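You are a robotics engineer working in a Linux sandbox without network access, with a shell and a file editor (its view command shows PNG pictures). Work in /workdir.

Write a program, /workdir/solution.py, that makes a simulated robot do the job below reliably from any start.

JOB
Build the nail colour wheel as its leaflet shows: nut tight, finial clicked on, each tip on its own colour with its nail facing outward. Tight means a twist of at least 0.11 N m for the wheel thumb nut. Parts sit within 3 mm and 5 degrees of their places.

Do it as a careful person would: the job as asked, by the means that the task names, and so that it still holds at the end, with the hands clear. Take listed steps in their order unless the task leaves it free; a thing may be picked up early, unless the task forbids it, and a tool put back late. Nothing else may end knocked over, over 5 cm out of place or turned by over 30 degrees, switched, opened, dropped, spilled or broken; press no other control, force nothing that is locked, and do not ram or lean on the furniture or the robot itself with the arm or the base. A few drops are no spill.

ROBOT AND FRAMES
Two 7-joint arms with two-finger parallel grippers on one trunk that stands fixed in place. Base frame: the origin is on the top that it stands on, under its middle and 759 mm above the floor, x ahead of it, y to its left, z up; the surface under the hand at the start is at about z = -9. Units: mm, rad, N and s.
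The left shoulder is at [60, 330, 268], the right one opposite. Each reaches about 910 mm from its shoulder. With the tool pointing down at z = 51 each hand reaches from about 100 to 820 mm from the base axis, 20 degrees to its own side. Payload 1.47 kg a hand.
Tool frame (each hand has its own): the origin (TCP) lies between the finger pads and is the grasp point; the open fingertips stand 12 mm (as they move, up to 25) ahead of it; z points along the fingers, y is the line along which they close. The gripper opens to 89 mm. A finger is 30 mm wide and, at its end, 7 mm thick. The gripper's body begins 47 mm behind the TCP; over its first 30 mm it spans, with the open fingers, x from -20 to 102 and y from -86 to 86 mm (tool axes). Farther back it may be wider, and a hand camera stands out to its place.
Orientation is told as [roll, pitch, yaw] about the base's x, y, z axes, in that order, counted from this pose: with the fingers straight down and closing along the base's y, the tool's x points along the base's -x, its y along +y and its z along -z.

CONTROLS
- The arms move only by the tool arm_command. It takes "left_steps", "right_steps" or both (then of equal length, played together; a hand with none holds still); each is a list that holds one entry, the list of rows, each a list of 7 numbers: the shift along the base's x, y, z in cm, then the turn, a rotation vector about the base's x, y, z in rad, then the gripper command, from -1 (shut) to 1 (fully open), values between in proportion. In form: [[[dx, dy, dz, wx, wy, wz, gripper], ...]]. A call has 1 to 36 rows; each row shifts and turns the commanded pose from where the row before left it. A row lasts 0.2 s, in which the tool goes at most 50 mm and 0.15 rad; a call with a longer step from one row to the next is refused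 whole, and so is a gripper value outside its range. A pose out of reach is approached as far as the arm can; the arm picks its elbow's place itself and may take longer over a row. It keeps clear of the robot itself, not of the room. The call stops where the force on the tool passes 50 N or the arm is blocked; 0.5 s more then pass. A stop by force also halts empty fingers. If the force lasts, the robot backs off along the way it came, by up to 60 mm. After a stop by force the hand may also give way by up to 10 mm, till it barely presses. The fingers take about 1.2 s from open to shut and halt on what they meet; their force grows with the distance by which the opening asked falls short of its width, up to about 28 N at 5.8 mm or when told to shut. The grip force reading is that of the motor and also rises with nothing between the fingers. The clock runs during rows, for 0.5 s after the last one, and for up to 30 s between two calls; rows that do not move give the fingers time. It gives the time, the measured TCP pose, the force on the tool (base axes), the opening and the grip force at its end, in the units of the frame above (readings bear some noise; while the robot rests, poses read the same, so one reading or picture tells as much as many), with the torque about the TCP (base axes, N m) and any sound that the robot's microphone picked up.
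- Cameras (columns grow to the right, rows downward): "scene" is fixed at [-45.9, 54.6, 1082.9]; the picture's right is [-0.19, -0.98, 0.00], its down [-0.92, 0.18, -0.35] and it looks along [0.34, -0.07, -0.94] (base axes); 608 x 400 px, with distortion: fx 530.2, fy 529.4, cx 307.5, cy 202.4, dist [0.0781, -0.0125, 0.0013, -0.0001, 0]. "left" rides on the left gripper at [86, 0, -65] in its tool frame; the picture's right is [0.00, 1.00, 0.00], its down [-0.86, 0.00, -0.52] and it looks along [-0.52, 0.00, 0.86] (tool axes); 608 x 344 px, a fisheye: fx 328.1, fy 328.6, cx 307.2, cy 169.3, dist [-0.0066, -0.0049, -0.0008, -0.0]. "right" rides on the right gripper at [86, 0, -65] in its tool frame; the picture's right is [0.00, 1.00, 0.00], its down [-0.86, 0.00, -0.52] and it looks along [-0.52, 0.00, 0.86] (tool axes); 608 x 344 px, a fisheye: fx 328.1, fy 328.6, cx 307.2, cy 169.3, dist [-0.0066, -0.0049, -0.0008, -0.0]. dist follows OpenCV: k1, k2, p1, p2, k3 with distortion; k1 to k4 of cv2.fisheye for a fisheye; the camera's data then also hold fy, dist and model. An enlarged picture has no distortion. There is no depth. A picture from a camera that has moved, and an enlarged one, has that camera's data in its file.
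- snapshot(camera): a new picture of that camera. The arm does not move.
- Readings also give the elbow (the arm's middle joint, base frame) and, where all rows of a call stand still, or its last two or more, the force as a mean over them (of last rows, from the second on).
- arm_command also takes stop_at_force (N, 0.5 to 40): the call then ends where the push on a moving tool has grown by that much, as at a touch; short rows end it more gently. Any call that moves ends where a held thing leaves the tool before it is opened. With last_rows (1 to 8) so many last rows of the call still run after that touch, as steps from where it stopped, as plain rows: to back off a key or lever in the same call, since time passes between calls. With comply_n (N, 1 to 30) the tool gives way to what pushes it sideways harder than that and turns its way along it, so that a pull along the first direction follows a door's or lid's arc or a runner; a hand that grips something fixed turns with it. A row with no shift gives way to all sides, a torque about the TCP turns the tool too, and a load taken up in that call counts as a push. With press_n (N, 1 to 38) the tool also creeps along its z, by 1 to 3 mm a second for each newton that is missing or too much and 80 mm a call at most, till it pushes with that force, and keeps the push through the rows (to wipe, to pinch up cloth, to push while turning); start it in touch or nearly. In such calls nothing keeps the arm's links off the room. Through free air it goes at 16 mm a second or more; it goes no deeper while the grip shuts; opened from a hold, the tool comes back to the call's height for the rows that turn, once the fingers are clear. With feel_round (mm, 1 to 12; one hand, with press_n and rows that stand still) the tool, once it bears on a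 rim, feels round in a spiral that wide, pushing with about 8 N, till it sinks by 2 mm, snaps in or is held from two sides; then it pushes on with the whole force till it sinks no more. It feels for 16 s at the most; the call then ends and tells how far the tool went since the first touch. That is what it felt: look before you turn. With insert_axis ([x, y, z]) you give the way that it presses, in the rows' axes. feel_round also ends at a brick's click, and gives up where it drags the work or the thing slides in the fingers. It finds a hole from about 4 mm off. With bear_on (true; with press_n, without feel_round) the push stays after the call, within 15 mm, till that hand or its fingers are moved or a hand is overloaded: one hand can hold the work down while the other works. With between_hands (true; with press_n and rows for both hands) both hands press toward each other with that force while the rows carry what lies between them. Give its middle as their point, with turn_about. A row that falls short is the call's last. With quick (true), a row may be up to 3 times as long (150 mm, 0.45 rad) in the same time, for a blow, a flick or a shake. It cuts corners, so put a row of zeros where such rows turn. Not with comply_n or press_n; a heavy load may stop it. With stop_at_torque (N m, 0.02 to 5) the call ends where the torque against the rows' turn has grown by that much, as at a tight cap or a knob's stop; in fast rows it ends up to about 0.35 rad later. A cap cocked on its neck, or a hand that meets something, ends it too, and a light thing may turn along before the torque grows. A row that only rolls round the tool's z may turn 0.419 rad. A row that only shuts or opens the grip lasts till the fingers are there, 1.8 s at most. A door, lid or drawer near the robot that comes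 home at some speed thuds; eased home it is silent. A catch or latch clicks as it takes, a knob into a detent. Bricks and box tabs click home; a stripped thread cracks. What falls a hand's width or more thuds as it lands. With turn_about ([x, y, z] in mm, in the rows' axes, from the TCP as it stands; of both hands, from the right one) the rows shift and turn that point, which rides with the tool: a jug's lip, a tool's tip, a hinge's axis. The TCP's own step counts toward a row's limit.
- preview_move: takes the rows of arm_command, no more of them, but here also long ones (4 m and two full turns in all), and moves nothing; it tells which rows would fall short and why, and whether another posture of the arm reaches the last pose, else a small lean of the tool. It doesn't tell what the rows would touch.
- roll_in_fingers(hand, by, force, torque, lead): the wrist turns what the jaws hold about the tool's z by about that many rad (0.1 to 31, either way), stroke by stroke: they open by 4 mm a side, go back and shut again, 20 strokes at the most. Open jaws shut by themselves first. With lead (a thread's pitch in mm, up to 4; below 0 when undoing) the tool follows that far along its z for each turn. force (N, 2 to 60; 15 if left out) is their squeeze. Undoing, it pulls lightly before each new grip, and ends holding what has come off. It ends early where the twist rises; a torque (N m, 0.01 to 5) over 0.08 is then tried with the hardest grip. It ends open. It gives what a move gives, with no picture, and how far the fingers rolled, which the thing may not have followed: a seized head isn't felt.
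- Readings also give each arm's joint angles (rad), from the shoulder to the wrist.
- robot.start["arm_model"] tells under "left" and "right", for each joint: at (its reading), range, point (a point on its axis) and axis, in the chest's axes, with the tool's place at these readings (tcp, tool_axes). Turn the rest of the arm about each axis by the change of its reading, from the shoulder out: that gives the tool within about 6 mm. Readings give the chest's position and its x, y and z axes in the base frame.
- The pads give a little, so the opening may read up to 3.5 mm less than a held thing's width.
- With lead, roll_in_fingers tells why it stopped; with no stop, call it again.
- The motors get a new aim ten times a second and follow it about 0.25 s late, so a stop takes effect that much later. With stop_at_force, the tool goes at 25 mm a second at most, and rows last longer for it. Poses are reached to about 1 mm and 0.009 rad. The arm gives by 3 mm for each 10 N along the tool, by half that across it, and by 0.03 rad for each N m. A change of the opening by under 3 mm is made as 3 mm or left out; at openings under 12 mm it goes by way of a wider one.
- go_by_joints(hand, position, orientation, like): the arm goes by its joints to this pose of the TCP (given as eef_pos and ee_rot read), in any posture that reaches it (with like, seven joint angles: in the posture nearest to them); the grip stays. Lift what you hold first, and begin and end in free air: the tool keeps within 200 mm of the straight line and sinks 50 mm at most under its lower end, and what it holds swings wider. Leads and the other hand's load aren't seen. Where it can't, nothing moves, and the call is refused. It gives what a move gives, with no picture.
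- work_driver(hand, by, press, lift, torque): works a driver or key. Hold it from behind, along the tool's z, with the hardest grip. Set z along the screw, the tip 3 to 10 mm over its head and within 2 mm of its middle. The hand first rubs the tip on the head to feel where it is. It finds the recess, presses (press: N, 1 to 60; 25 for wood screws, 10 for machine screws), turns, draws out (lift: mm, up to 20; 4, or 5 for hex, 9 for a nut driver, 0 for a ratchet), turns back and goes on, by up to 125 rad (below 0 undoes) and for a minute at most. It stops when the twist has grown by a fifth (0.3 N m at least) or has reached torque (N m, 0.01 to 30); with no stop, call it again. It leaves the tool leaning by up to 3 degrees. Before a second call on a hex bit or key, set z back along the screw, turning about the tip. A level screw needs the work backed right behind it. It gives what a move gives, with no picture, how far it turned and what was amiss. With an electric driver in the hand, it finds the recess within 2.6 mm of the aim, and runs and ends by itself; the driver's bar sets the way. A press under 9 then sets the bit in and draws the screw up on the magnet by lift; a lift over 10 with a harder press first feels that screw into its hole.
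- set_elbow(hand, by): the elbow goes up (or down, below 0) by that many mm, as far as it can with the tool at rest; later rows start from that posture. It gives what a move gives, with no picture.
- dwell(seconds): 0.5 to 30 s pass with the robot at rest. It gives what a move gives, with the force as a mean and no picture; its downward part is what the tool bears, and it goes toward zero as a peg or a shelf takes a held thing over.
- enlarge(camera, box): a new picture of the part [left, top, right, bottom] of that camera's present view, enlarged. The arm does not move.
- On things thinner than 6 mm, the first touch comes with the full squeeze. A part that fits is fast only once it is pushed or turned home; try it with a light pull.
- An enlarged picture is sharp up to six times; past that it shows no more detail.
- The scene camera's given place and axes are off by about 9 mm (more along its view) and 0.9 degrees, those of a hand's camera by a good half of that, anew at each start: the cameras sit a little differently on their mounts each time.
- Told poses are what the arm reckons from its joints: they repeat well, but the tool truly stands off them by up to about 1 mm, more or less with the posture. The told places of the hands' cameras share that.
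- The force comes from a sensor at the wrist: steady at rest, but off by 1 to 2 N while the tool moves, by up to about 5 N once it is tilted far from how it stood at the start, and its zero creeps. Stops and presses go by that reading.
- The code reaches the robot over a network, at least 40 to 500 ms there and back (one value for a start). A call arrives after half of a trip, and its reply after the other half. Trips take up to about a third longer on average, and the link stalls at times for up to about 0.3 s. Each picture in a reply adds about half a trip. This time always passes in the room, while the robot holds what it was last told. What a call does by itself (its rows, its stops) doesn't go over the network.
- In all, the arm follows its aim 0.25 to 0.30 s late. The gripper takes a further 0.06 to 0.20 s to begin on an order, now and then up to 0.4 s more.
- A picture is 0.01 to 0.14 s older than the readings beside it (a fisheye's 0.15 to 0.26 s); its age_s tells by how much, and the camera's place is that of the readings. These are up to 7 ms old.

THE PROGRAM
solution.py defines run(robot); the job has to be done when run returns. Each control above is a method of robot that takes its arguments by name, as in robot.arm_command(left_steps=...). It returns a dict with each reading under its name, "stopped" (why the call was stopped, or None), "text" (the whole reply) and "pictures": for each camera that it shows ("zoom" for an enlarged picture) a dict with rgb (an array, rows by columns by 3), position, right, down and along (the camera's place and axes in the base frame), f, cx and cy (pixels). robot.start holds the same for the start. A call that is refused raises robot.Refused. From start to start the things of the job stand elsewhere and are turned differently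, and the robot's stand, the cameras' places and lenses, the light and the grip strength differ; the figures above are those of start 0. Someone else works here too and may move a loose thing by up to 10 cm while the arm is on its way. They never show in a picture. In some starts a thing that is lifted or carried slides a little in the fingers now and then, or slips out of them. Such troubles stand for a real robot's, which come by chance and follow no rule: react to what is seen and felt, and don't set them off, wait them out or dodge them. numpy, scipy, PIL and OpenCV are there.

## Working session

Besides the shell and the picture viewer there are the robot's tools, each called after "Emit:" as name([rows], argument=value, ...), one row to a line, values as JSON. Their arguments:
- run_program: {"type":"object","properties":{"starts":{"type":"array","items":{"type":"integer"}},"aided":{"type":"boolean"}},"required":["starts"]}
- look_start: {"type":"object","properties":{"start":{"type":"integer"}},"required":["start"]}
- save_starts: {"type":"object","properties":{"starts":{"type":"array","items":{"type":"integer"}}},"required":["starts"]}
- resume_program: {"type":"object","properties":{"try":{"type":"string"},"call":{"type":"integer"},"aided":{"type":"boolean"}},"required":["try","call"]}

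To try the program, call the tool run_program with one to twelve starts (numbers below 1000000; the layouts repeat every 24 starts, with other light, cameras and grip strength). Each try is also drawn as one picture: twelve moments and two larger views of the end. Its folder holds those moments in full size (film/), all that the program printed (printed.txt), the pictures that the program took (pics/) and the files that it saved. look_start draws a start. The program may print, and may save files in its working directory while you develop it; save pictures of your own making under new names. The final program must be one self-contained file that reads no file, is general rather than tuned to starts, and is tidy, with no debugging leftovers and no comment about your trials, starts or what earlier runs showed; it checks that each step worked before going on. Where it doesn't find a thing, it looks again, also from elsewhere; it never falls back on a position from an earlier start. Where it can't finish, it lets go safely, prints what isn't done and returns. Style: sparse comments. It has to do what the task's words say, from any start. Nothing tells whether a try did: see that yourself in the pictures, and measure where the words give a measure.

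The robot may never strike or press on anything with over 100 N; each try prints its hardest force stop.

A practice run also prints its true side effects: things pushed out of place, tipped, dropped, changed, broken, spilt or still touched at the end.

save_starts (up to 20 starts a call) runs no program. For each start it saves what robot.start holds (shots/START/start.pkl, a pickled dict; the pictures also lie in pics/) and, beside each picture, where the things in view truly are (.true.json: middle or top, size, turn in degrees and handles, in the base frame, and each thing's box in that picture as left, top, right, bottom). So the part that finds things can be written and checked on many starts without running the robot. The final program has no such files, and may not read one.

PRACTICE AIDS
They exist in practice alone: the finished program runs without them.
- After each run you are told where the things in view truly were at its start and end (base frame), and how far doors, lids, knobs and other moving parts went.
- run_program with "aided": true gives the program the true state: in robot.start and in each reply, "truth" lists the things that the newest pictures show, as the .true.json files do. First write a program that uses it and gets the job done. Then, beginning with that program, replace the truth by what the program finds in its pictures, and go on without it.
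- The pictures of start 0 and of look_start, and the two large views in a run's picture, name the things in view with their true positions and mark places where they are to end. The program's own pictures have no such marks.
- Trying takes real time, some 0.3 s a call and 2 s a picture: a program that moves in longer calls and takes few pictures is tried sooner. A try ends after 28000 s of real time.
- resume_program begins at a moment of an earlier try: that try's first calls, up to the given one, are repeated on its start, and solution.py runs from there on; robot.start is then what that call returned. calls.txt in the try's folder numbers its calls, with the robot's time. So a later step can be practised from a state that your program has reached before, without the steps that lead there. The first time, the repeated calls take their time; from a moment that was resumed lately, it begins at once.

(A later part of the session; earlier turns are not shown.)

Emit:
run_program(starts=[36,37,38,39,40,41,42,43,44,45,46,47], aided=true)

```text
start 36: the program ran to its end; ended at 62 s after 49 calls; force stops 0; side effects: none; picture: runs/016_start36/film.png
truly, at the start (base frame, mm): wheel foot middle [457.0, 252.0, 49.0], turned -140.0 degrees; wheel collar middle [344.0, 278.0, 17.0], turned -75.0 degrees; shade wheel middle [655.0, 460.0, 13.0], turned -140.0 degrees; shade tip middle [316.0, 194.0, 26.0], turned 132.0 degrees; shade tip middle [152.0, 110.0, 26.0], turned 8.0 degrees; shade tip middle [214.0, 34.0, 26.0], turned -167.0 degrees; shade tip middle [293.0, 24.0, 26.0], turned -52.0 degrees; shade tip middle [279.0, 138.0, 26.0], turned -26.0 degrees; shade tip middle [276.0, -56.0, 2.0], turned 37.0 degrees; shade tip middle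 [151.0, 249.0, 18.0], turned 3.0 degrees; shade tip middle [277.0, 221.0, 26.0], turned 37.0 degrees; shade tip middle [164.0, 205.0, 18.0], turned 160.0 degrees; shade tip middle [369.0, 191.0, 26.0], turned 123.0 degrees; wheel thumb nut middle [485.0, 359.0, 9.0], turned -104.0 degrees; wheel finial middle [709.0, 302.0, 5.0], turned 29.0 degrees; colour wheel leaflet middle [560.0, 62.0, 126.0], turned -136.0 degrees
truly, at the end (base frame, mm): wheel foot middle [457.0, 252.0, 49.0], turned -140.0 degrees; wheel collar middle [344.0, 278.0, 17.0], turned -75.0 degrees; shade wheel middle [655.0, 460.0, 13.0], turned -140.0 degrees; shade tip middle [316.0, 194.0, 26.0], turned 132.0 degrees; shade tip middle [152.0, 110.0, 26.0], turned 8.0 degrees; shade tip middle [214.0, 34.0, 26.0], turned -167.0 degrees; shade tip middle [293.0, 24.0, 26.0], turned -52.0 degrees; shade tip middle [279.0, 138.0, 26.0], turned -26.0 degrees; shade tip middle [276.0, -56.0, 2.0], turned 37.0 degrees; shade tip middle [151.0, 249.0, 18.0], turned 3.0 degrees; shade tip middle [277.0, 221.0, 26.0], turned 37.0 degrees; shade tip middle [164.0, 205.0, 18.0], turned 160.0 degrees; shade tip middle [369.0, 191.0, 26.0], turned 123.0 degrees; wheel thumb nut middle [485.0, 359.0, 9.0], turned -104.0 degrees; wheel finial middle [709.0, 302.0, 5.0], turned 29.0 degrees

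start 37: the program ran to its end; ended at 66 s after 49 calls; force stops 0; side effects: none; picture: runs/016_start37/film.png
truly, at the start (base frame, mm): wheel foot middle [296.0, -309.0, 55.0], turned -158.0 degrees; wheel collar middle [429.0, -362.0, 23.0], turned -79.0 degrees; shade wheel middle [140.0, -114.0, 19.0], turned 37.0 degrees; shade tip middle [291.0, -494.0, 25.0], turned -80.0 degrees; shade tip middle [530.0, -602.0, 33.0], turned 16.0 degrees; shade tip middle [319.0, -434.0, 9.0], turned 131.0 degrees; shade tip middle [349.0, -196.0, 33.0], turned -26.0 degrees; shade tip middle [673.0, -421.0, 9.0], turned 133.0 degrees; shade tip middle [439.0, -412.0, 33.0], turned 42.0 degrees; shade tip middle [409.0, -552.0, 9.0], turned 125.0 degrees; shade tip middle [596.0, -574.0, 33.0], turned -120.0 degrees; shade tip middle [639.0, -661.0, 25.0], turned -37.0 degrees; shade tip middle [504.0, -419.0, 33.0], turned -123.0 degrees; wheel thumb nut middle [455.0, -453.0, 16.0], turned 12.0 degrees; wheel finial middle [414.0, -125.0, 12.0], turned 30.0 degrees; colour wheel leaflet middle [566.0, -119.0, 133.0], turned -52.0 degrees
truly, at the end (base frame, mm): wheel foot middle [296.0, -309.0, 55.0], turned -158.0 degrees; wheel collar middle [429.0, -362.0, 23.0], turned -79.0 degrees; shade wheel middle [140.0, -114.0, 19.0], turned 37.0 degrees; shade tip middle [291.0, -494.0, 25.0], turned -80.0 degrees; shade tip middle [530.0, -602.0, 33.0], turned 16.0 degrees; shade tip middle [319.0, -434.0, 9.0], turned 131.0 degrees; shade tip middle [349.0, -196.0, 33.0], turned -26.0 degrees; shade tip middle [673.0, -421.0, 9.0], turned 133.0 degrees; shade tip middle [439.0, -412.0, 33.0], turned 42.0 degrees; shade tip middle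 [409.0, -552.0, 9.0], turned 125.0 degrees; shade tip middle [596.0, -574.0, 33.0], turned -120.0 degrees; shade tip middle [639.0, -661.0, 25.0], turned -37.0 degrees; shade tip middle [504.0, -419.0, 33.0], turned -123.0 degrees; wheel thumb nut middle [455.0, -453.0, 16.0], turned 12.0 degrees; wheel finial middle [414.0, -125.0, 12.0], turned 30.0 degrees

start 38: the program ran to its end; ended at 62 s after 49 calls; force stops 0; side effects: none; picture: runs/016_start38/film.png
truly, at the start (base frame, mm): wheel foot middle [447.0, -228.0, 53.0], turned -37.0 degrees; wheel collar middle [311.0, -189.0, 21.0], turned 29.0 degrees; shade wheel middle [160.0, -85.0, 17.0], turned 115.0 degrees; shade tip middle [513.0, -356.0, 31.0], turned 12.0 degrees; shade tip middle [706.0, -609.0, 23.0], turned -160.0 degrees; shade tip middle [424.0, -331.0, 31.0], turned 42.0 degrees; shade tip middle [554.0, -406.0, 31.0], turned 0.0 degrees; shade tip middle [511.0, -476.0, 7.0], turned -35.0 degrees; shade tip middle [745.0, -383.0, 31.0], turned -117.0 degrees; shade tip middle [500.0, -582.0, 23.0], turned -79.0 degrees; shade tip middle [535.0, -308.0, 31.0], turned 80.0 degrees; shade tip middle [529.0, -543.0, 23.0], turned 135.0 degrees; shade tip middle [587.0, -333.0, 31.0], turned 77.0 degrees; wheel thumb nut middle [378.0, -294.0, 14.0], turned 134.0 degrees; wheel finial middle [381.0, -49.0, 10.0], turned 40.0 degrees; colour wheel leaflet middle [582.0, -48.0, 131.0], turned -37.0 degrees
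truly, at the end (base frame, mm): wheel foot middle [447.0, -228.0, 53.0], turned -37.0 degrees; wheel collar middle [311.0, -189.0, 21.0], turned 29.0 degrees; shade wheel middle [160.0, -85.0, 17.0], turned 115.0 degrees; shade tip middle [513.0, -356.0, 31.0], turned 12.0 degrees; shade tip middle [706.0, -609.0, 23.0], turned -160.0 degrees; shade tip middle [424.0, -331.0, 31.0], turned 42.0 degrees; shade tip middle [554.0, -406.0, 31.0], turned 0.0 degrees; shade tip middle [511.0, -476.0, 7.0], turned -35.0 degrees; shade tip middle [745.0, -383.0, 31.0], turned -117.0 degrees; shade tip middle [500.0, -582.0, 23.0], turned -79.0 degrees; shade tip middle [535.0, -308.0, 31.0], turned 80.0 degrees; shade tip middle [529.0, -543.0, 23.0], turned 135.0 degrees; shade tip middle [587.0, -333.0, 31.0], turned 77.0 degrees; wheel thumb nut middle [378.0, -294.0, 14.0], turned 134.0 degrees; wheel finial middle [381.0, -49.0, 10.0], turned 40.0 degrees

start 39: the program ran to its end; ended at 57 s after 49 calls; force stops 0; side effects: none; picture: runs/016_start39/film.png
truly, at the start (base frame, mm): wheel foot middle [355.0, -261.0, 51.0], turned 43.0 degrees; wheel collar middle [484.0, -373.0, 19.0], turned -74.0 degrees; shade wheel middle [160.0, -128.0, 15.0], turned 63.0 degrees; shade tip middle [524.0, -397.0, 29.0], turned -36.0 degrees; shade tip middle [785.0, -496.0, 21.0], turned -176.0 degrees; shade tip middle [677.0, -302.0, 29.0], turned 123.0 degrees; shade tip middle [685.0, -405.0, 29.0], turned -114.0 degrees; shade tip middle [531.0, -354.0, 29.0], turned -52.0 degrees; shade tip middle [768.0, -355.0, 29.0], turned -89.0 degrees; shade tip middle [595.0, -404.0, 29.0], turned -32.0 degrees; shade tip middle [645.0, -388.0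, 29.0], turned 49.0 degrees; shade tip middle [641.0, -573.0, 21.0], turned -116.0 degrees; shade tip middle [493.0, -299.0, 29.0], turned -62.0 degrees; wheel thumb nut middle [302.0, -160.0, 12.0], turned -33.0 degrees; wheel finial middle [600.0, -281.0, 16.0], turned -105.0 degrees; colour wheel leaflet middle [521.0, -21.0, 129.0], turned -32.0 degrees
truly, at the end (base frame, mm): wheel foot middle [355.0, -261.0, 51.0], turned 43.0 degrees; wheel collar middle [484.0, -373.0, 19.0], turned -74.0 degrees; shade wheel middle [160.0, -128.0, 15.0], turned 63.0 degrees; shade tip middle [524.0, -397.0, 29.0], turned -36.0 degrees; shade tip middle [785.0, -496.0, 21.0], turned -176.0 degrees; shade tip middle [677.0, -302.0, 29.0], turned 123.0 degrees; shade tip middle [685.0, -405.0, 29.0], turned -114.0 degrees; shade tip middle [531.0, -354.0, 29.0], turned -52.0 degrees; shade tip middle [768.0, -355.0, 29.0], turned -89.0 degrees; shade tip middle [595.0, -404.0, 29.0], turned -32.0 degrees; shade tip middle [645.0, -388.0, 29.0], turned 49.0 degrees; shade tip middle [641.0, -573.0, 21.0], turned -116.0 degrees; shade tip middle [493.0, -299.0, 29.0], turned -62.0 degrees; wheel thumb nut middle [302.0, -160.0, 12.0], turned -33.0 degrees; wheel finial middle [600.0, -281.0, 16.0], turned -105.0 degrees

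start 40: the program ran to its end; ended at 58 s after 49 calls; force stops 0; side effects: none; picture: runs/016_start40/film.png
truly, at the start (base frame, mm): wheel foot middle [370.0, -295.0, 45.0], turned 60.0 degrees; wheel collar middle [293.0, -370.0, 13.0], turned -118.0 degrees; shade wheel middle [134.0, -102.0, 9.0], turned -43.0 degrees; shade tip middle [405.0, -458.0, 23.0], turned 87.0 degrees; shade tip middle [484.0, -598.0, 15.0], turned 90.0 degrees; shade tip middle [477.0, -367.0, 23.0], turned 171.0 degrees; shade tip middle [222.0, -248.0, 23.0], turned 87.0 degrees; shade tip middle [234.0, -295.0, 23.0], turned 2.0 degrees; shade tip middle [598.0, -414.0, 23.0], turned -28.0 degrees; shade tip middle [533.0, -511.0, 23.0], turned 65.0 degrees; shade tip middle [628.0, -444.0, 23.0], turned -41.0 degrees; shade tip middle [654.0, -609.0, 15.0], turned -81.0 degrees; shade tip middle [446.0, -472.0, 23.0], turned 7.0 degrees; wheel thumb nut middle [258.0, -217.0, 6.0], turned 5.0 degrees; wheel finial middle [480.0, -224.0, 2.0], turned 58.0 degrees; colour wheel leaflet middle [461.0, -61.0, 123.0], turned -43.0 degrees
truly, at the end (base frame, mm): wheel foot middle [370.0, -295.0, 45.0], turned 60.0 degrees; wheel collar middle [293.0, -370.0, 13.0], turned -118.0 degrees; shade wheel middle [134.0, -102.0, 9.0], turned -43.0 degrees; shade tip middle [405.0, -458.0, 23.0], turned 87.0 degrees; shade tip middle [484.0, -598.0, 15.0], turned 90.0 degrees; shade tip middle [477.0, -367.0, 23.0], turned 171.0 degrees; shade tip middle [222.0, -248.0, 23.0], turned 87.0 degrees; shade tip middle [234.0, -295.0, 23.0], turned 2.0 degrees; shade tip middle [598.0, -414.0, 23.0], turned -28.0 degrees; shade tip middle [533.0, -511.0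, 23.0], turned 65.0 degrees; shade tip middle [628.0, -444.0, 23.0], turned -41.0 degrees; shade tip middle [654.0, -609.0, 15.0], turned -81.0 degrees; shade tip middle [446.0, -472.0, 23.0], turned 7.0 degrees; wheel thumb nut middle [258.0, -217.0, 6.0], turned 5.0 degrees; wheel finial middle [480.0, -224.0, 2.0], turned 58.0 degrees

start 41: the program ran to its end; ended at 72 s after 49 calls; force stops 0; side effects: none; picture: runs/016_start41/film.png
truly, at the start (base frame, mm): wheel foot middle [256.0, -321.0, 48.0], turned -136.0 degrees; wheel collar middle [520.0, -383.0, 17.0], turned -82.0 degrees; shade wheel middle [154.0, -135.0, 13.0], turned -73.0 degrees; shade tip middle [408.0, -356.0, 26.0], turned 142.0 degrees; shade tip middle [461.0, -607.0, 18.0], turned 85.0 degrees; shade tip middle [433.0, -457.0, 26.0], turned 164.0 degrees; shade tip middle [641.0, -382.0, 26.0], turned -108.0 degrees; shade tip middle [569.0, -447.0, 26.0], turned -49.0 degrees; shade tip middle [478.0, -465.0, 26.0], turned 52.0 degrees; shade tip middle [549.0, -609.0, 2.0], turned -39.0 degrees; shade tip middle [598.0, -480.0, 26.0], turned 144.0 degrees; shade tip middle [653.0, -595.0, 26.0], turned 77.0 degrees; shade tip middle [502.0, -486.0, 26.0], turned 137.0 degrees; wheel thumb nut middle [410.0, -406.0, 9.0], turned 148.0 degrees; wheel finial middle [376.0, -106.0, 7.0], turned 65.0 degrees; colour wheel leaflet middle [554.0, -116.0, 126.0], turned -40.0 degrees
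truly, at the end (base frame, mm): wheel foot middle [256.0, -321.0, 48.0], turned -136.0 degrees; wheel collar middle [520.0, -383.0, 17.0], turned -82.0 degrees; shade wheel middle [154.0, -135.0, 13.0], turned -73.0 degrees; shade tip middle [408.0, -356.0, 26.0], turned 142.0 degrees; shade tip middle [461.0, -607.0, 18.0], turned 85.0 degrees; shade tip middle [433.0, -457.0, 26.0], turned 164.0 degrees; shade tip middle [641.0, -382.0, 26.0], turned -108.0 degrees; shade tip middle [569.0, -447.0, 26.0], turned -49.0 degrees; shade tip middle [478.0, -465.0, 26.0], turned 52.0 degrees; shade tip middle [549.0, -609.0, 2.0], turned -39.0 degrees; shade tip middle [598.0, -480.0, 26.0], turned 144.0 degrees; shade tip middle [653.0, -595.0, 26.0], turned 77.0 degrees; shade tip middle [502.0, -486.0, 26.0], turned 137.0 degrees; wheel thumb nut middle [410.0, -406.0, 9.0], turned 148.0 degrees; wheel finial middle [376.0, -106.0, 7.0], turned 65.0 degrees

start 42: the program ran to its end; ended at 61 s after 49 calls; force stops 0; side effects: none; picture: runs/016_start42/film.png
truly, at the start (base frame, mm): wheel foot middle [336.0, 364.0, 50.0], turned -96.0 degrees; wheel collar middle [244.0, 418.0, 18.0], turned 103.0 degrees; shade wheel middle [338.0, 650.0, 14.0], turned -96.0 degrees; shade tip middle [415.0, 6.0, 4.0], turned 92.0 degrees; shade tip middle [168.0, -9.0, 20.0], turned 80.0 degrees; shade tip middle [228.0, 258.0, 28.0], turned -175.0 degrees; shade tip middle [314.0, 230.0, 28.0], turned -9.0 degrees; shade tip middle [224.0, 217.0, 28.0], turned -69.0 degrees; shade tip middle [325.0, 195.0, 28.0], turned -10.0 degrees; shade tip middle [92.0, 144.0, 20.0], turned 103.0 degrees; shade tip middle [310.0, 159.0, 28.0], turned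 68.0 degrees; shade tip middle [114.0, 104.0, 20.0], turned -96.0 degrees; shade tip middle [368.0, 35.0, 28.0], turned 6.0 degrees; wheel thumb nut middle [268.0, 224.0, 11.0], turned -80.0 degrees; wheel finial middle [386.0, 178.0, 15.0], turned 148.0 degrees; client towel middle [342.0, -186.0, 25.0], its own corners [[242.0, -222.0, -2.0], [367.0, -165.0, -2.0], [491.0, -164.0, -2.0], [237.0, -198.0, 24.0]], 19% lying open
truly, at the end (base frame, mm): wheel foot middle [336.0, 364.0, 50.0], turned -96.0 degrees; wheel collar middle [244.0, 418.0, 18.0], turned 103.0 degrees; shade wheel middle [338.0, 650.0, 14.0], turned -96.0 degrees; shade tip middle [415.0, 6.0, 4.0], turned 92.0 degrees; shade tip middle [168.0, -9.0, 20.0], turned 80.0 degrees; shade tip middle [228.0, 258.0, 28.0], turned -175.0 degrees; shade tip middle [314.0, 230.0, 28.0], turned -9.0 degrees; shade tip middle [224.0, 217.0, 28.0], turned -69.0 degrees; shade tip middle [325.0, 195.0, 28.0], turned -10.0 degrees; shade tip middle [92.0, 144.0, 20.0], turned 103.0 degrees; shade tip middle [310.0, 159.0, 28.0], turned 68.0 degrees; shade tip middle [114.0, 104.0, 20.0], turned -96.0 degrees; shade tip middle [368.0, 35.0, 28.0], turned 6.0 degrees; wheel thumb nut middle [268.0, 224.0, 11.0], turned -80.0 degrees; wheel finial middle [386.0, 178.0, 15.0], turned 148.0 degrees

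start 43: the program ran to its end; ended at 64 s after 49 calls; force stops 0; side effects: none; picture: runs/016_start43/film.png
truly, at the start (base frame, mm): wheel foot middle [366.0, 331.0, 50.0], turned -97.0 degrees; wheel collar middle [279.0, 385.0, 18.0], turned 8.0 degrees; shade wheel middle [331.0, 615.0, 14.0], turned -173.0 degrees; shade tip middle [181.0, 181.0, 4.0], turned 81.0 degrees; shade tip middle [226.0, 22.0, 28.0], turned 158.0 degrees; shade tip middle [255.0, 138.0, 28.0], turned -87.0 degrees; shade tip middle [380.0, 10.0, 28.0], turned -29.0 degrees; shade tip middle [265.0, 218.0, 28.0], turned 134.0 degrees; shade tip middle [314.0, 204.0, 28.0], turned 71.0 degrees; shade tip middle [265.0, 22.0, 28.0], turned -17.0 degrees; shade tip middle [425.0, 73.0, 20.0], turned 12.0 degrees; shade tip middle [140.0, 11.0, 20.0], turned -141.0 degrees; shade tip middle [259.0, 324.0, 28.0], turned 161.0 degrees; wheel thumb nut middle [314.0, 431.0, 11.0], turned 3.0 degrees; wheel finial middle [436.0, 458.0, 15.0], turned 175.0 degrees; colour wheel leaflet middle [583.0, 320.0, 128.0], turned -94.0 degrees
truly, at the end (base frame, mm): wheel foot middle [366.0, 331.0, 50.0], turned -97.0 degrees; wheel collar middle [279.0, 385.0, 18.0], turned 8.0 degrees; shade wheel middle [331.0, 615.0, 14.0], turned -173.0 degrees; shade tip middle [181.0, 181.0, 4.0], turned 81.0 degrees; shade tip middle [226.0, 22.0, 28.0], turned 158.0 degrees; shade tip middle [255.0, 138.0, 28.0], turned -87.0 degrees; shade tip middle [380.0, 10.0, 28.0], turned -29.0 degrees; shade tip middle [265.0, 218.0, 28.0], turned 134.0 degrees; shade tip middle [314.0, 204.0, 28.0], turned 71.0 degrees; shade tip middle [265.0, 22.0, 28.0], turned -17.0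 degrees; shade tip middle [425.0, 73.0, 20.0], turned 12.0 degrees; shade tip middle [140.0, 11.0, 20.0], turned -141.0 degrees; shade tip middle [259.0, 324.0, 28.0], turned 161.0 degrees; wheel thumb nut middle [314.0, 431.0, 11.0], turned 3.0 degrees; wheel finial middle [436.0, 458.0, 15.0], turned 175.0 degrees

start 44: the program ran to its end; ended at 71 s after 49 calls; force stops 0; side effects: none; picture: runs/016_start44/film.png
truly, at the start (base frame, mm): wheel foot middle [421.0, -221.0, 55.0], turned 141.0 degrees; wheel collar middle [331.0, -284.0, 23.0], turned 26.0 degrees; shade wheel middle [213.0, -101.0, 19.0], turned -37.0 degrees; shade tip middle [488.0, -418.0, 32.0], turned -117.0 degrees; shade tip middle [718.0, -532.0, 32.0], turned 80.0 degrees; shade tip middle [614.0, -390.0, 32.0], turned -57.0 degrees; shade tip middle [529.0, -317.0, 32.0], turned -149.0 degrees; shade tip middle [692.0, -464.0, 32.0], turned -149.0 degrees; shade tip middle [560.0, -371.0, 32.0], turned -73.0 degrees; shade tip middle [537.0, -569.0, 24.0], turned 105.0 degrees; shade tip middle [712.0, -295.0, 8.0], turned -30.0 degrees; shade tip middle [616.0, -589.0, 24.0], turned 155.0 degrees; shade tip middle [498.0, -278.0, 32.0], turned 128.0 degrees; wheel thumb nut middle [468.0, -373.0, 15.0], turned 18.0 degrees; wheel finial middle [539.0, -237.0, 20.0], turned -8.0 degrees; colour wheel leaflet middle [563.0, -71.0, 132.0], turned -41.0 degrees
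truly, at the end (base frame, mm): wheel foot middle [421.0, -221.0, 55.0], turned 141.0 degrees; wheel collar middle [331.0, -284.0, 23.0], turned 26.0 degrees; shade wheel middle [213.0, -101.0, 19.0], turned -37.0 degrees; shade tip middle [488.0, -418.0, 32.0], turned -117.0 degrees; shade tip middle [718.0, -532.0, 32.0], turned 80.0 degrees; shade tip middle [614.0, -390.0, 32.0], turned -57.0 degrees; shade tip middle [529.0, -317.0, 32.0], turned -149.0 degrees; shade tip middle [692.0, -464.0, 32.0], turned -149.0 degrees; shade tip middle [560.0, -371.0, 32.0], turned -73.0 degrees; shade tip middle [537.0, -569.0, 24.0], turned 105.0 degrees; shade tip middle [712.0, -295.0, 8.0], turned -30.0 degrees; shade tip middle [616.0, -589.0, 24.0], turned 155.0 degrees; shade tip middle [498.0, -278.0, 32.0], turned 128.0 degrees; wheel thumb nut middle [468.0, -373.0, 15.0], turned 18.0 degrees; wheel finial middle [539.0, -237.0, 20.0], turned -8.0 degrees

start 45: the program ran to its end; ended at 68 s after 49 calls; force stops 0; side effects: none; picture: runs/016_start45/film.png
truly, at the start (base frame, mm): wheel foot middle [386.0, -227.0, 47.0], turned -132.0 degrees; wheel collar middle [390.0, -403.0, 15.0], turned -123.0 degrees; shade wheel middle [153.0, -121.0, 11.0], turned -127.0 degrees; shade tip middle [611.0, -478.0, 25.0], turned -27.0 degrees; shade tip middle [452.0, -622.0, 17.0], turned 35.0 degrees; shade tip middle [563.0, -406.0, 25.0], turned 2.0 degrees; shade tip middle [673.0, -436.0, 25.0], turned -61.0 degrees; shade tip middle [715.0, -501.0, 25.0], turned 135.0 degrees; shade tip middle [466.0, -330.0, 25.0], turned -73.0 degrees; shade tip middle [546.0, -547.0, 25.0], turned -81.0 degrees; shade tip middle [360.0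, -347.0, 25.0], turned 46.0 degrees; shade tip middle [572.0, -519.0, 25.0], turned 164.0 degrees; shade tip middle [496.0, -412.0, 25.0], turned 123.0 degrees; wheel thumb nut middle [251.0, -206.0, 8.0], turned 0.0 degrees; wheel finial middle [553.0, -328.0, 12.0], turned 22.0 degrees; colour wheel leaflet middle [546.0, -108.0, 125.0], turned -40.0 degrees
truly, at the end (base frame, mm): wheel foot middle [386.0, -227.0, 47.0], turned -132.0 degrees; wheel collar middle [390.0, -403.0, 15.0], turned -123.0 degrees; shade wheel middle [153.0, -121.0, 11.0], turned -127.0 degrees; shade tip middle [611.0, -478.0, 25.0], turned -27.0 degrees; shade tip middle [452.0, -622.0, 17.0], turned 35.0 degrees; shade tip middle [563.0, -406.0, 25.0], turned 2.0 degrees; shade tip middle [673.0, -436.0, 25.0], turned -61.0 degrees; shade tip middle [715.0, -501.0, 25.0], turned 135.0 degrees; shade tip middle [466.0, -330.0, 25.0], turned -73.0 degrees; shade tip middle [546.0, -547.0, 25.0], turned -81.0 degrees; shade tip middle [360.0, -347.0, 25.0], turned 46.0 degrees; shade tip middle [572.0, -519.0, 25.0], turned 164.0 degrees; shade tip middle [496.0, -412.0, 25.0], turned 123.0 degrees; wheel thumb nut middle [251.0, -206.0, 8.0], turned 0.0 degrees; wheel finial middle [553.0, -328.0, 12.0], turned 22.0 degrees

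start 46: the program ran to its end; ended at 64 s after 49 calls; force stops 0; side effects: none; picture: runs/016_start46/film.png
truly, at the start (base frame, mm): wheel foot middle [308.0, -135.0, 46.0], turned 114.0 degrees; wheel collar middle [187.0, -169.0, 2.0], turned -77.0 degrees; shade wheel middle [249.0, 147.0, 10.0], turned 165.0 degrees; shade tip middle [418.0, -486.0, 24.0], turned -149.0 degrees; shade tip middle [244.0, -506.0, 16.0], turned 83.0 degrees; shade tip middle [375.0, -421.0, 24.0], turned -113.0 degrees; shade tip middle [256.0, -347.0, 24.0], turned 22.0 degrees; shade tip middle [293.0, -251.0, 24.0], turned -137.0 degrees; shade tip middle [291.0, -320.0, 24.0], turned 169.0 degrees; shade tip middle [142.0, -545.0, 16.0], turned 39.0 degrees; shade tip middle [481.0, -476.0, 24.0], turned -71.0 degrees; shade tip middle [190.0, -500.0, 16.0], turned 139.0 degrees; shade tip middle [251.0, -264.0, 24.0], turned -175.0 degrees; wheel thumb nut middle [351.0, -280.0, 6.0], turned -115.0 degrees; wheel finial middle [410.0, -238.0, 11.0], turned 71.0 degrees; colour wheel leaflet middle [549.0, -93.0, 123.0], turned -80.0 degrees
truly, at the end (base frame, mm): wheel foot middle [308.0, -135.0, 46.0], turned 114.0 degrees; wheel collar middle [187.0, -169.0, 2.0], turned -77.0 degrees; shade wheel middle [249.0, 147.0, 10.0], turned 165.0 degrees; shade tip middle [418.0, -486.0, 24.0], turned -149.0 degrees; shade tip middle [244.0, -506.0, 16.0], turned 83.0 degrees; shade tip middle [375.0, -421.0, 24.0], turned -113.0 degrees; shade tip middle [256.0, -347.0, 24.0], turned 22.0 degrees; shade tip middle [293.0, -251.0, 24.0], turned -137.0 degrees; shade tip middle [291.0, -320.0, 24.0], turned 169.0 degrees; shade tip middle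 [142.0, -545.0, 16.0], turned 39.0 degrees; shade tip middle [481.0, -476.0, 24.0], turned -71.0 degrees; shade tip middle [190.0, -500.0, 16.0], turned 139.0 degrees; shade tip middle [251.0, -264.0, 24.0], turned -175.0 degrees; wheel thumb nut middle [351.0, -280.0, 6.0], turned -115.0 degrees; wheel finial middle [410.0, -238.0, 11.0], turned 71.0 degrees

start 47: the program ran to its end; ended at 58 s after 49 calls; force stops 0; side effects: none; picture: runs/016_start47/film.png
truly, at the start (base frame, mm): wheel foot middle [402.0, -229.0, 47.0], turned -14.0 degrees; wheel collar middle [290.0, -284.0, 15.0], turned 137.0 degrees; shade wheel middle [180.0, -177.0, 11.0], turned 121.0 degrees; shade tip middle [683.0, -349.0, 25.0], turned -21.0 degrees; shade tip middle [562.0, -680.0, 17.0], turned 20.0 degrees; shade tip middle [779.0, -421.0, 25.0], turned -114.0 degrees; shade tip middle [742.0, -497.0, 25.0], turned -67.0 degrees; shade tip middle [595.0, -405.0, 25.0], turned -11.0 degrees; shade tip middle [572.0, -371.0, 25.0], turned 97.0 degrees; shade tip middle [553.0, -549.0, 17.0], turned 21.0 degrees; shade tip middle [566.0, -495.0, 25.0], turned 33.0 degrees; shade tip middle [779.0, -573.0, 17.0], turned 146.0 degrees; shade tip middle [505.0, -371.0, 25.0], turned -45.0 degrees; wheel thumb nut middle [432.0, -374.0, 8.0], turned 138.0 degrees; wheel finial middle [362.0, -54.0, 8.0], turned 63.0 degrees; colour wheel leaflet middle [585.0, -90.0, 125.0], turned -37.0 degrees
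truly, at the end (base frame, mm): wheel foot middle [402.0, -229.0, 47.0], turned -14.0 degrees; wheel collar middle [290.0, -284.0, 15.0], turned 137.0 degrees; shade wheel middle [180.0, -177.0, 11.0], turned 121.0 degrees; shade tip middle [683.0, -349.0, 25.0], turned -21.0 degrees; shade tip middle [562.0, -680.0, 17.0], turned 20.0 degrees; shade tip middle [779.0, -421.0, 25.0], turned -114.0 degrees; shade tip middle [742.0, -497.0, 25.0], turned -67.0 degrees; shade tip middle [595.0, -405.0, 25.0], turned -11.0 degrees; shade tip middle [572.0, -371.0, 25.0], turned 97.0 degrees; shade tip middle [553.0, -549.0, 17.0], turned 21.0 degrees; shade tip middle [566.0, -495.0, 25.0], turned 33.0 degrees; shade tip middle [779.0, -573.0, 17.0], turned 146.0 degrees; shade tip middle [505.0, -371.0, 25.0], turned -45.0 degrees; wheel thumb nut middle [432.0, -374.0, 8.0], turned 138.0 degrees; wheel finial middle [362.0, -54.0, 8.0], turned 63.0 degrees
```

```bash
cd /workdir; ls runs; grep SHORT runs/0{15..38}*/printed.txt runs/0[123]*/printed.txt 2>/dev/null | sort -u | head; du -sh runs; df -h . | tail -1
```

```text
003_start9
004_start9
005_start9
006_start15
007_start15
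008_start15
009_start15
010_start15
011_start15
012_start15
013_start15
014_start32
015_start24
015_start25
015_start26
015_start27
015_start28
015_start29
015_start30
015_start31
015_start32
015_start33
015_start34
015_start35
016_start36
016_start37
016_start38
016_start39
016_start40
016_start41
016_start42
016_start43
016_start44
016_start45
016_start46
016_start47
599M	runs
/dev/vda        252G  2.0G   80G   3% /
```

```bash
cd /workdir; ls; ls dev dev/src; cat dev/rect.py; cat dev/mont.py
```

```text
dev
pics
runs
shots
solution.py
start0
dev:
base0.py
base1.py
collect.py
lay.py
mont.py
rect.py
src

dev/src:
import json,numpy as np,cv2
def load(f):
    d=json.load(open(f.replace('.png','.json'))); d={k:(np.array(v) if isinstance(v,list) else v) for k,v in d.items()}
    d['rgb']=cv2.imread(f)[:,:,::-1].copy(); return d
def proj(d,P):
    q=(P-d['position'])@np.array([d['right'],d['down'],d['along']]).T
    return np.stack([q[...,0]/q[...,2]*d['f']+d['cx'],q[...,1]/q[...,2]*d['f']+d['cy']],-1)
def rect(d,O,U,V,ur,vr,k,grid=10,lab=20):
    u=np.arange(ur[0]*k,ur[1]*k)/k; v=np.arange(vr[1]*k,vr[0]*k,-1)/k
    P=np.array(O)+u[None,:,None]*np.array(U)+v[:,None,None]*np.array(V)
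    m=proj(d,P).astype(np.float32)
    im=cv2.remap(d['rgb'][:,:,::-1],m[...,0],m[...,1],cv2.INTER_LINEAR); g=im.copy()
    for x in range(int(np.ceil(ur[0]/grid))*grid,ur[1],grid):
        X=int((x-ur[0])*k); cv2.line(g,(X,0),(X,9999),(0,255,0),1)
    for y in range(int(np.ceil(vr[0]/grid))*grid,vr[1],grid):
        Y=int((vr[1]-y)*k); cv2.line(g,(0,Y),(9999,Y),(0,255,0),1)
    im=cv2.addWeighted(im,.75,g,.25,0)
    for x in range(int(np.ceil(ur[0]/lab))*lab,ur[1],lab): cv2.putText(im,str(x),(int((x-ur[0])*k),10),0,.35,(0,0,255))
    for y in range(int(np.ceil(vr[0]/lab))*lab,vr[1],lab): cv2.putText(im,str(y),(0,int((vr[1]-y)*k)),0,.35,(0,0,255))
    return im
import sys
from PIL import Image
def mont(fs,out,n=3):
    ims=[Image.open(f) for f in fs]
    w=max(i.width for i in ims);h=max(i.height for i in ims)
    W=Image.new('RGB',(w*n,h*((len(ims)+n-1)//n)))
    for i,im in enumerate(ims): W.paste(im,((i%n)*w,(i//n)*h))
    W.save(out)
if __name__=='__main__': mont(sys.argv[2:],'/tmp/m.png',int(sys.argv[1]))
```

```bash
cd /workdir; cat dev/collect.py; cat dev/base1.py; ls runs; ls runs/005_start9/pics | head -80
```

```text
import numpy as np, json, pickle, time, cv2
from scipy.spatial.transform import Rotation as Rot
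R0=np.diag([-1.,1,-1])
def rpy(r,p,y): return Rot.from_euler('xyz',[r,p,y]).as_matrix()@R0
SH={'left':np.array([60,330.]),'right':np.array([60,-330.])}
class A:
    def __init__(s,robot,h):
        s.r=robot;s.h=h;s.side=1 if h=='left' else -1;s.last=robot.start
        p=np.array(s.last[h+'_eef_pos']);d=p[:2]-SH[h];az=np.arctan2(d[1],d[0]);psi=-az-np.pi
        q=s.last[h+'_joint angles'][6]*s.side; psi+=2*np.pi*round((q-psi)/2/np.pi)
        s.c=np.array([az,np.hypot(*d),p[2],psi,0.]); s.g=1.
    def pose(s,c): return np.array([*(SH[s.h]+c[1]*np.array([np.cos(c[0]),np.sin(c[0])])),c[2]]),rpy(0,c[4],c[0]+c[3]+np.pi)
    def polar(s,p,psi,pitch):
        d=np.array(p[:2])-SH[s.h]; return np.array([np.arctan2(d[1],d[0]),np.hypot(*d),p[2],psi,pitch])
    def go(s,c):
        c=np.array(c,float); d=c-s.c
        n=int(max(np.linalg.norm([d[0]*max(c[1],s.c[1]),d[1],d[2]])/46,np.hypot(d[0]+d[3],d[4])/.14))+1
        P=[s.pose(s.c+d*i/n) for i in range(n+1)]
        rows=[[*map(float,(b[0]-a[0])/10),*map(float,Rot.from_matrix(b[1]@a[1].T).as_rotvec()),s.g] for a,b in zip(P,P[1:])]+[[0,0,0,0,0,0,s.g]]*2
        for i in range(0,len(rows),36): s.last=s.r.arm_command(**{s.h+'_steps':[rows[i:i+36]]})
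        s.c=c; e=np.linalg.norm(P[-1][0]-s.last[s.h+'_eef_pos'])
        if e>3 or s.last['stopped']: print('SHORT',s.h,np.round(c,2),round(e),s.last['stopped'],s.last[s.h+'_joint angles'])
        return e<3
def sweep(robot):
    arms=[A(robot,'left'),A(robot,'right')]
    for a in arms: c=a.c.copy();c[2]=370;a.go(c)
    for a in sorted(arms,key=lambda a:-a.side*a.c[0]): a.go([a.side*1.4,430,370,-a.side*np.pi/2,0.54])
    for a in arms:
        for az in np.radians([80,55,30,5,-20,-45,-70]):
            a.go([a.side*az,430,360,-a.side*np.pi/2,0.54])
            for box in([45,0,320,275],[292,0,567,275]): robot.enlarge(camera=a.h,box=box)
        a.go([a.side*1.4,430,370,-a.side*np.pi/2,0.54])
    return arms
import numpy as np, json, pickle, time, cv2
from scipy.spatial.transform import Rotation as Rot
R0=np.diag([-1.,1,-1])
def rpy(r,p,y): return Rot.from_euler('xyz',[r,p,y]).as_matrix()@R0
def extra(r):
    return ' | '.join(l for l in r['text'].split('\n') if not l.startswith(('time:','left_','right_','chest ','left joints allow','right joints allow')))
class B:
    def __init__(s,robot):
        s.r=robot; s.last=robot.start; s.g={'left':1.,'right':1.}; s.truth=robot.start.get('truth')
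    def upd(s,r):
        if 'left_eef_pos' in r: s.last=r
        x=extra(r)
        if x and 'times; it has' not in x and x!='taken': print('   >>',x.replace('the commanded pose now lies on the row\'s line, as far along as the tool got','').replace('the force on the tool changed by as much as was asked','F'))
        if r.get('truth'): s.truth=r['truth']
        return r
    def pose(s,h): return np.array(s.last[h+'_eef_pos'],float), rpy(*s.last[h+'_ee_rot'])
    def move(s,h,p=None,R=None,gap=None,step=45,rs=0.14,still=0,**k):
        p0,Ra=s.pose(h)
        p=p0 if p is None else np.array(p,float); R=Ra if R is None else R
        if gap is not None: s.g[h]=float(np.clip(gap/89*2-1,-1,1))
        w=Rot.from_matrix(R@Ra.T).as_rotvec()
        n=max(1,int(np.ceil(max(np.linalg.norm(p-p0)/step,np.linalg.norm(w)/rs))))
        rows=[[*((p-p0)/10/n),*(w/n),s.g[h]]]*n+[[0,0,0,0,0,0,s.g[h]]]*still
        for i in range(0,len(rows),36):
            r=s.upd(s.r.arm_command(**{h+'_steps':[[list(map(float,x)) for x in rows[i:i+36]]]},**k))
            if r['stopped']: print('STOP',r['stopped']); break
        return r
    def find(s,n): return [t for t in s.truth if n in t['name']]
    def zoom(s,h,P,half=50):
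        p,R=s.pose(h)
        c=p+R@[86,0,-65]; A=np.array([R@[0,1,0],R@[-.8563,0,-.5165],R@[-.5165,0,.8563]])
        q=A@(np.array(P)-c); th=np.arctan2(np.hypot(*q[:2]),q[2]); u=q[:2]/max(1e-9,np.hypot(*q[:2]))*th*328.3+[307.2,169.3]
        hv=half*344/608; u=np.clip(u,[half,hv],[608-half,344-hv])
        return s.upd(s.r.enlarge(camera=h,box=[int(u[0]-half),int(u[1]-hv),int(u[0]+half),int(u[1]+hv)]))['pictures']['zoom']
    def view(s,h,P,R,d):
        al=R@[-.5165,0,.8563]
        return np.array(P)-al*d-R@[86,0,-65]
    def show(s,h,tag=''):
        r=s.last; print(tag,'t',r['time'],r[h+'_eef_pos'],r[h+'_ee_rot'],'F',r[h+'_wrist_force'],'M',r[h+'_moment'],'gap',r[h+'_finger_gap'],r[h+'_grip_force'])
    def T(s,n,snap=True):
        if snap: s.upd(s.r.snapshot(camera='scene'))
        L=s.find(n); print('   truth',[(t['name'][-6:],t['centre'],t['yaw'],t['tilt']) for t in L]); return L
    def go(s,h,p,yaw=None,**k):
        if yaw is not None:
            p0,_=s.pose(h); y0=s.yaw[h]; n=int(abs(yaw-y0)/2.5)+1
            for i in range(1,n+1): r=s.move(h,p0+(np.array(p)-p0)*i/n,rpy(0,0,y0+(yaw-y0)*i/n),**k)
            s.yaw[h]=yaw; return r
        return s.move(h,p,**k)
    def rel(s,h,d,n=1,still=0,w=(0,0,0),gap=None,**k):
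        if gap is not None: s.g[h]=float(np.clip(gap/89*2-1,-1,1))
        return s.upd(s.r.arm_command(**{h+'_steps':[[[d[0]/10/n,d[1]/10/n,d[2]/10/n,w[0]/n,w[1]/n,w[2]/n,s.g[h]]]*n+[[0,0,0,0,0,0,s.g[h]]]*still]},**k))
    yaw={'left':0,'right':0}
003_start9
004_start9
005_start9
006_start15
007_start15
008_start15
009_start15
010_start15
011_start15
012_start15
013_start15
014_start32
015_start24
015_start25
015_start26
015_start27
015_start28
015_start29
015_start30
015_start31
015_start32
015_start33
015_start34
015_start35
016_start36
016_start37
016_start38
016_start39
016_start40
016_start41
016_start42
016_start43
016_start44
016_start45
016_start46
016_start47
000_left.json
000_left.png
000_right.json
000_right.png
000_scene.json
000_scene.png
006_zoom.json
006_zoom.png
009_zoom.json
009_zoom.png
011_zoom.json
011_zoom.png
013_zoom.json
013_zoom.png
016_zoom.json
016_zoom.png
018_zoom.json
018_zoom.png
020_zoom.json
020_zoom.png
023_zoom.json
023_zoom.png
025_zoom.json
025_zoom.png
028_zoom.json
028_zoom.png
030_zoom.json
030_zoom.png
032_zoom.json
032_zoom.png
035_zoom.json
035_zoom.png
037_zoom.json
037_zoom.png
039_zoom.json
039_zoom.png
```

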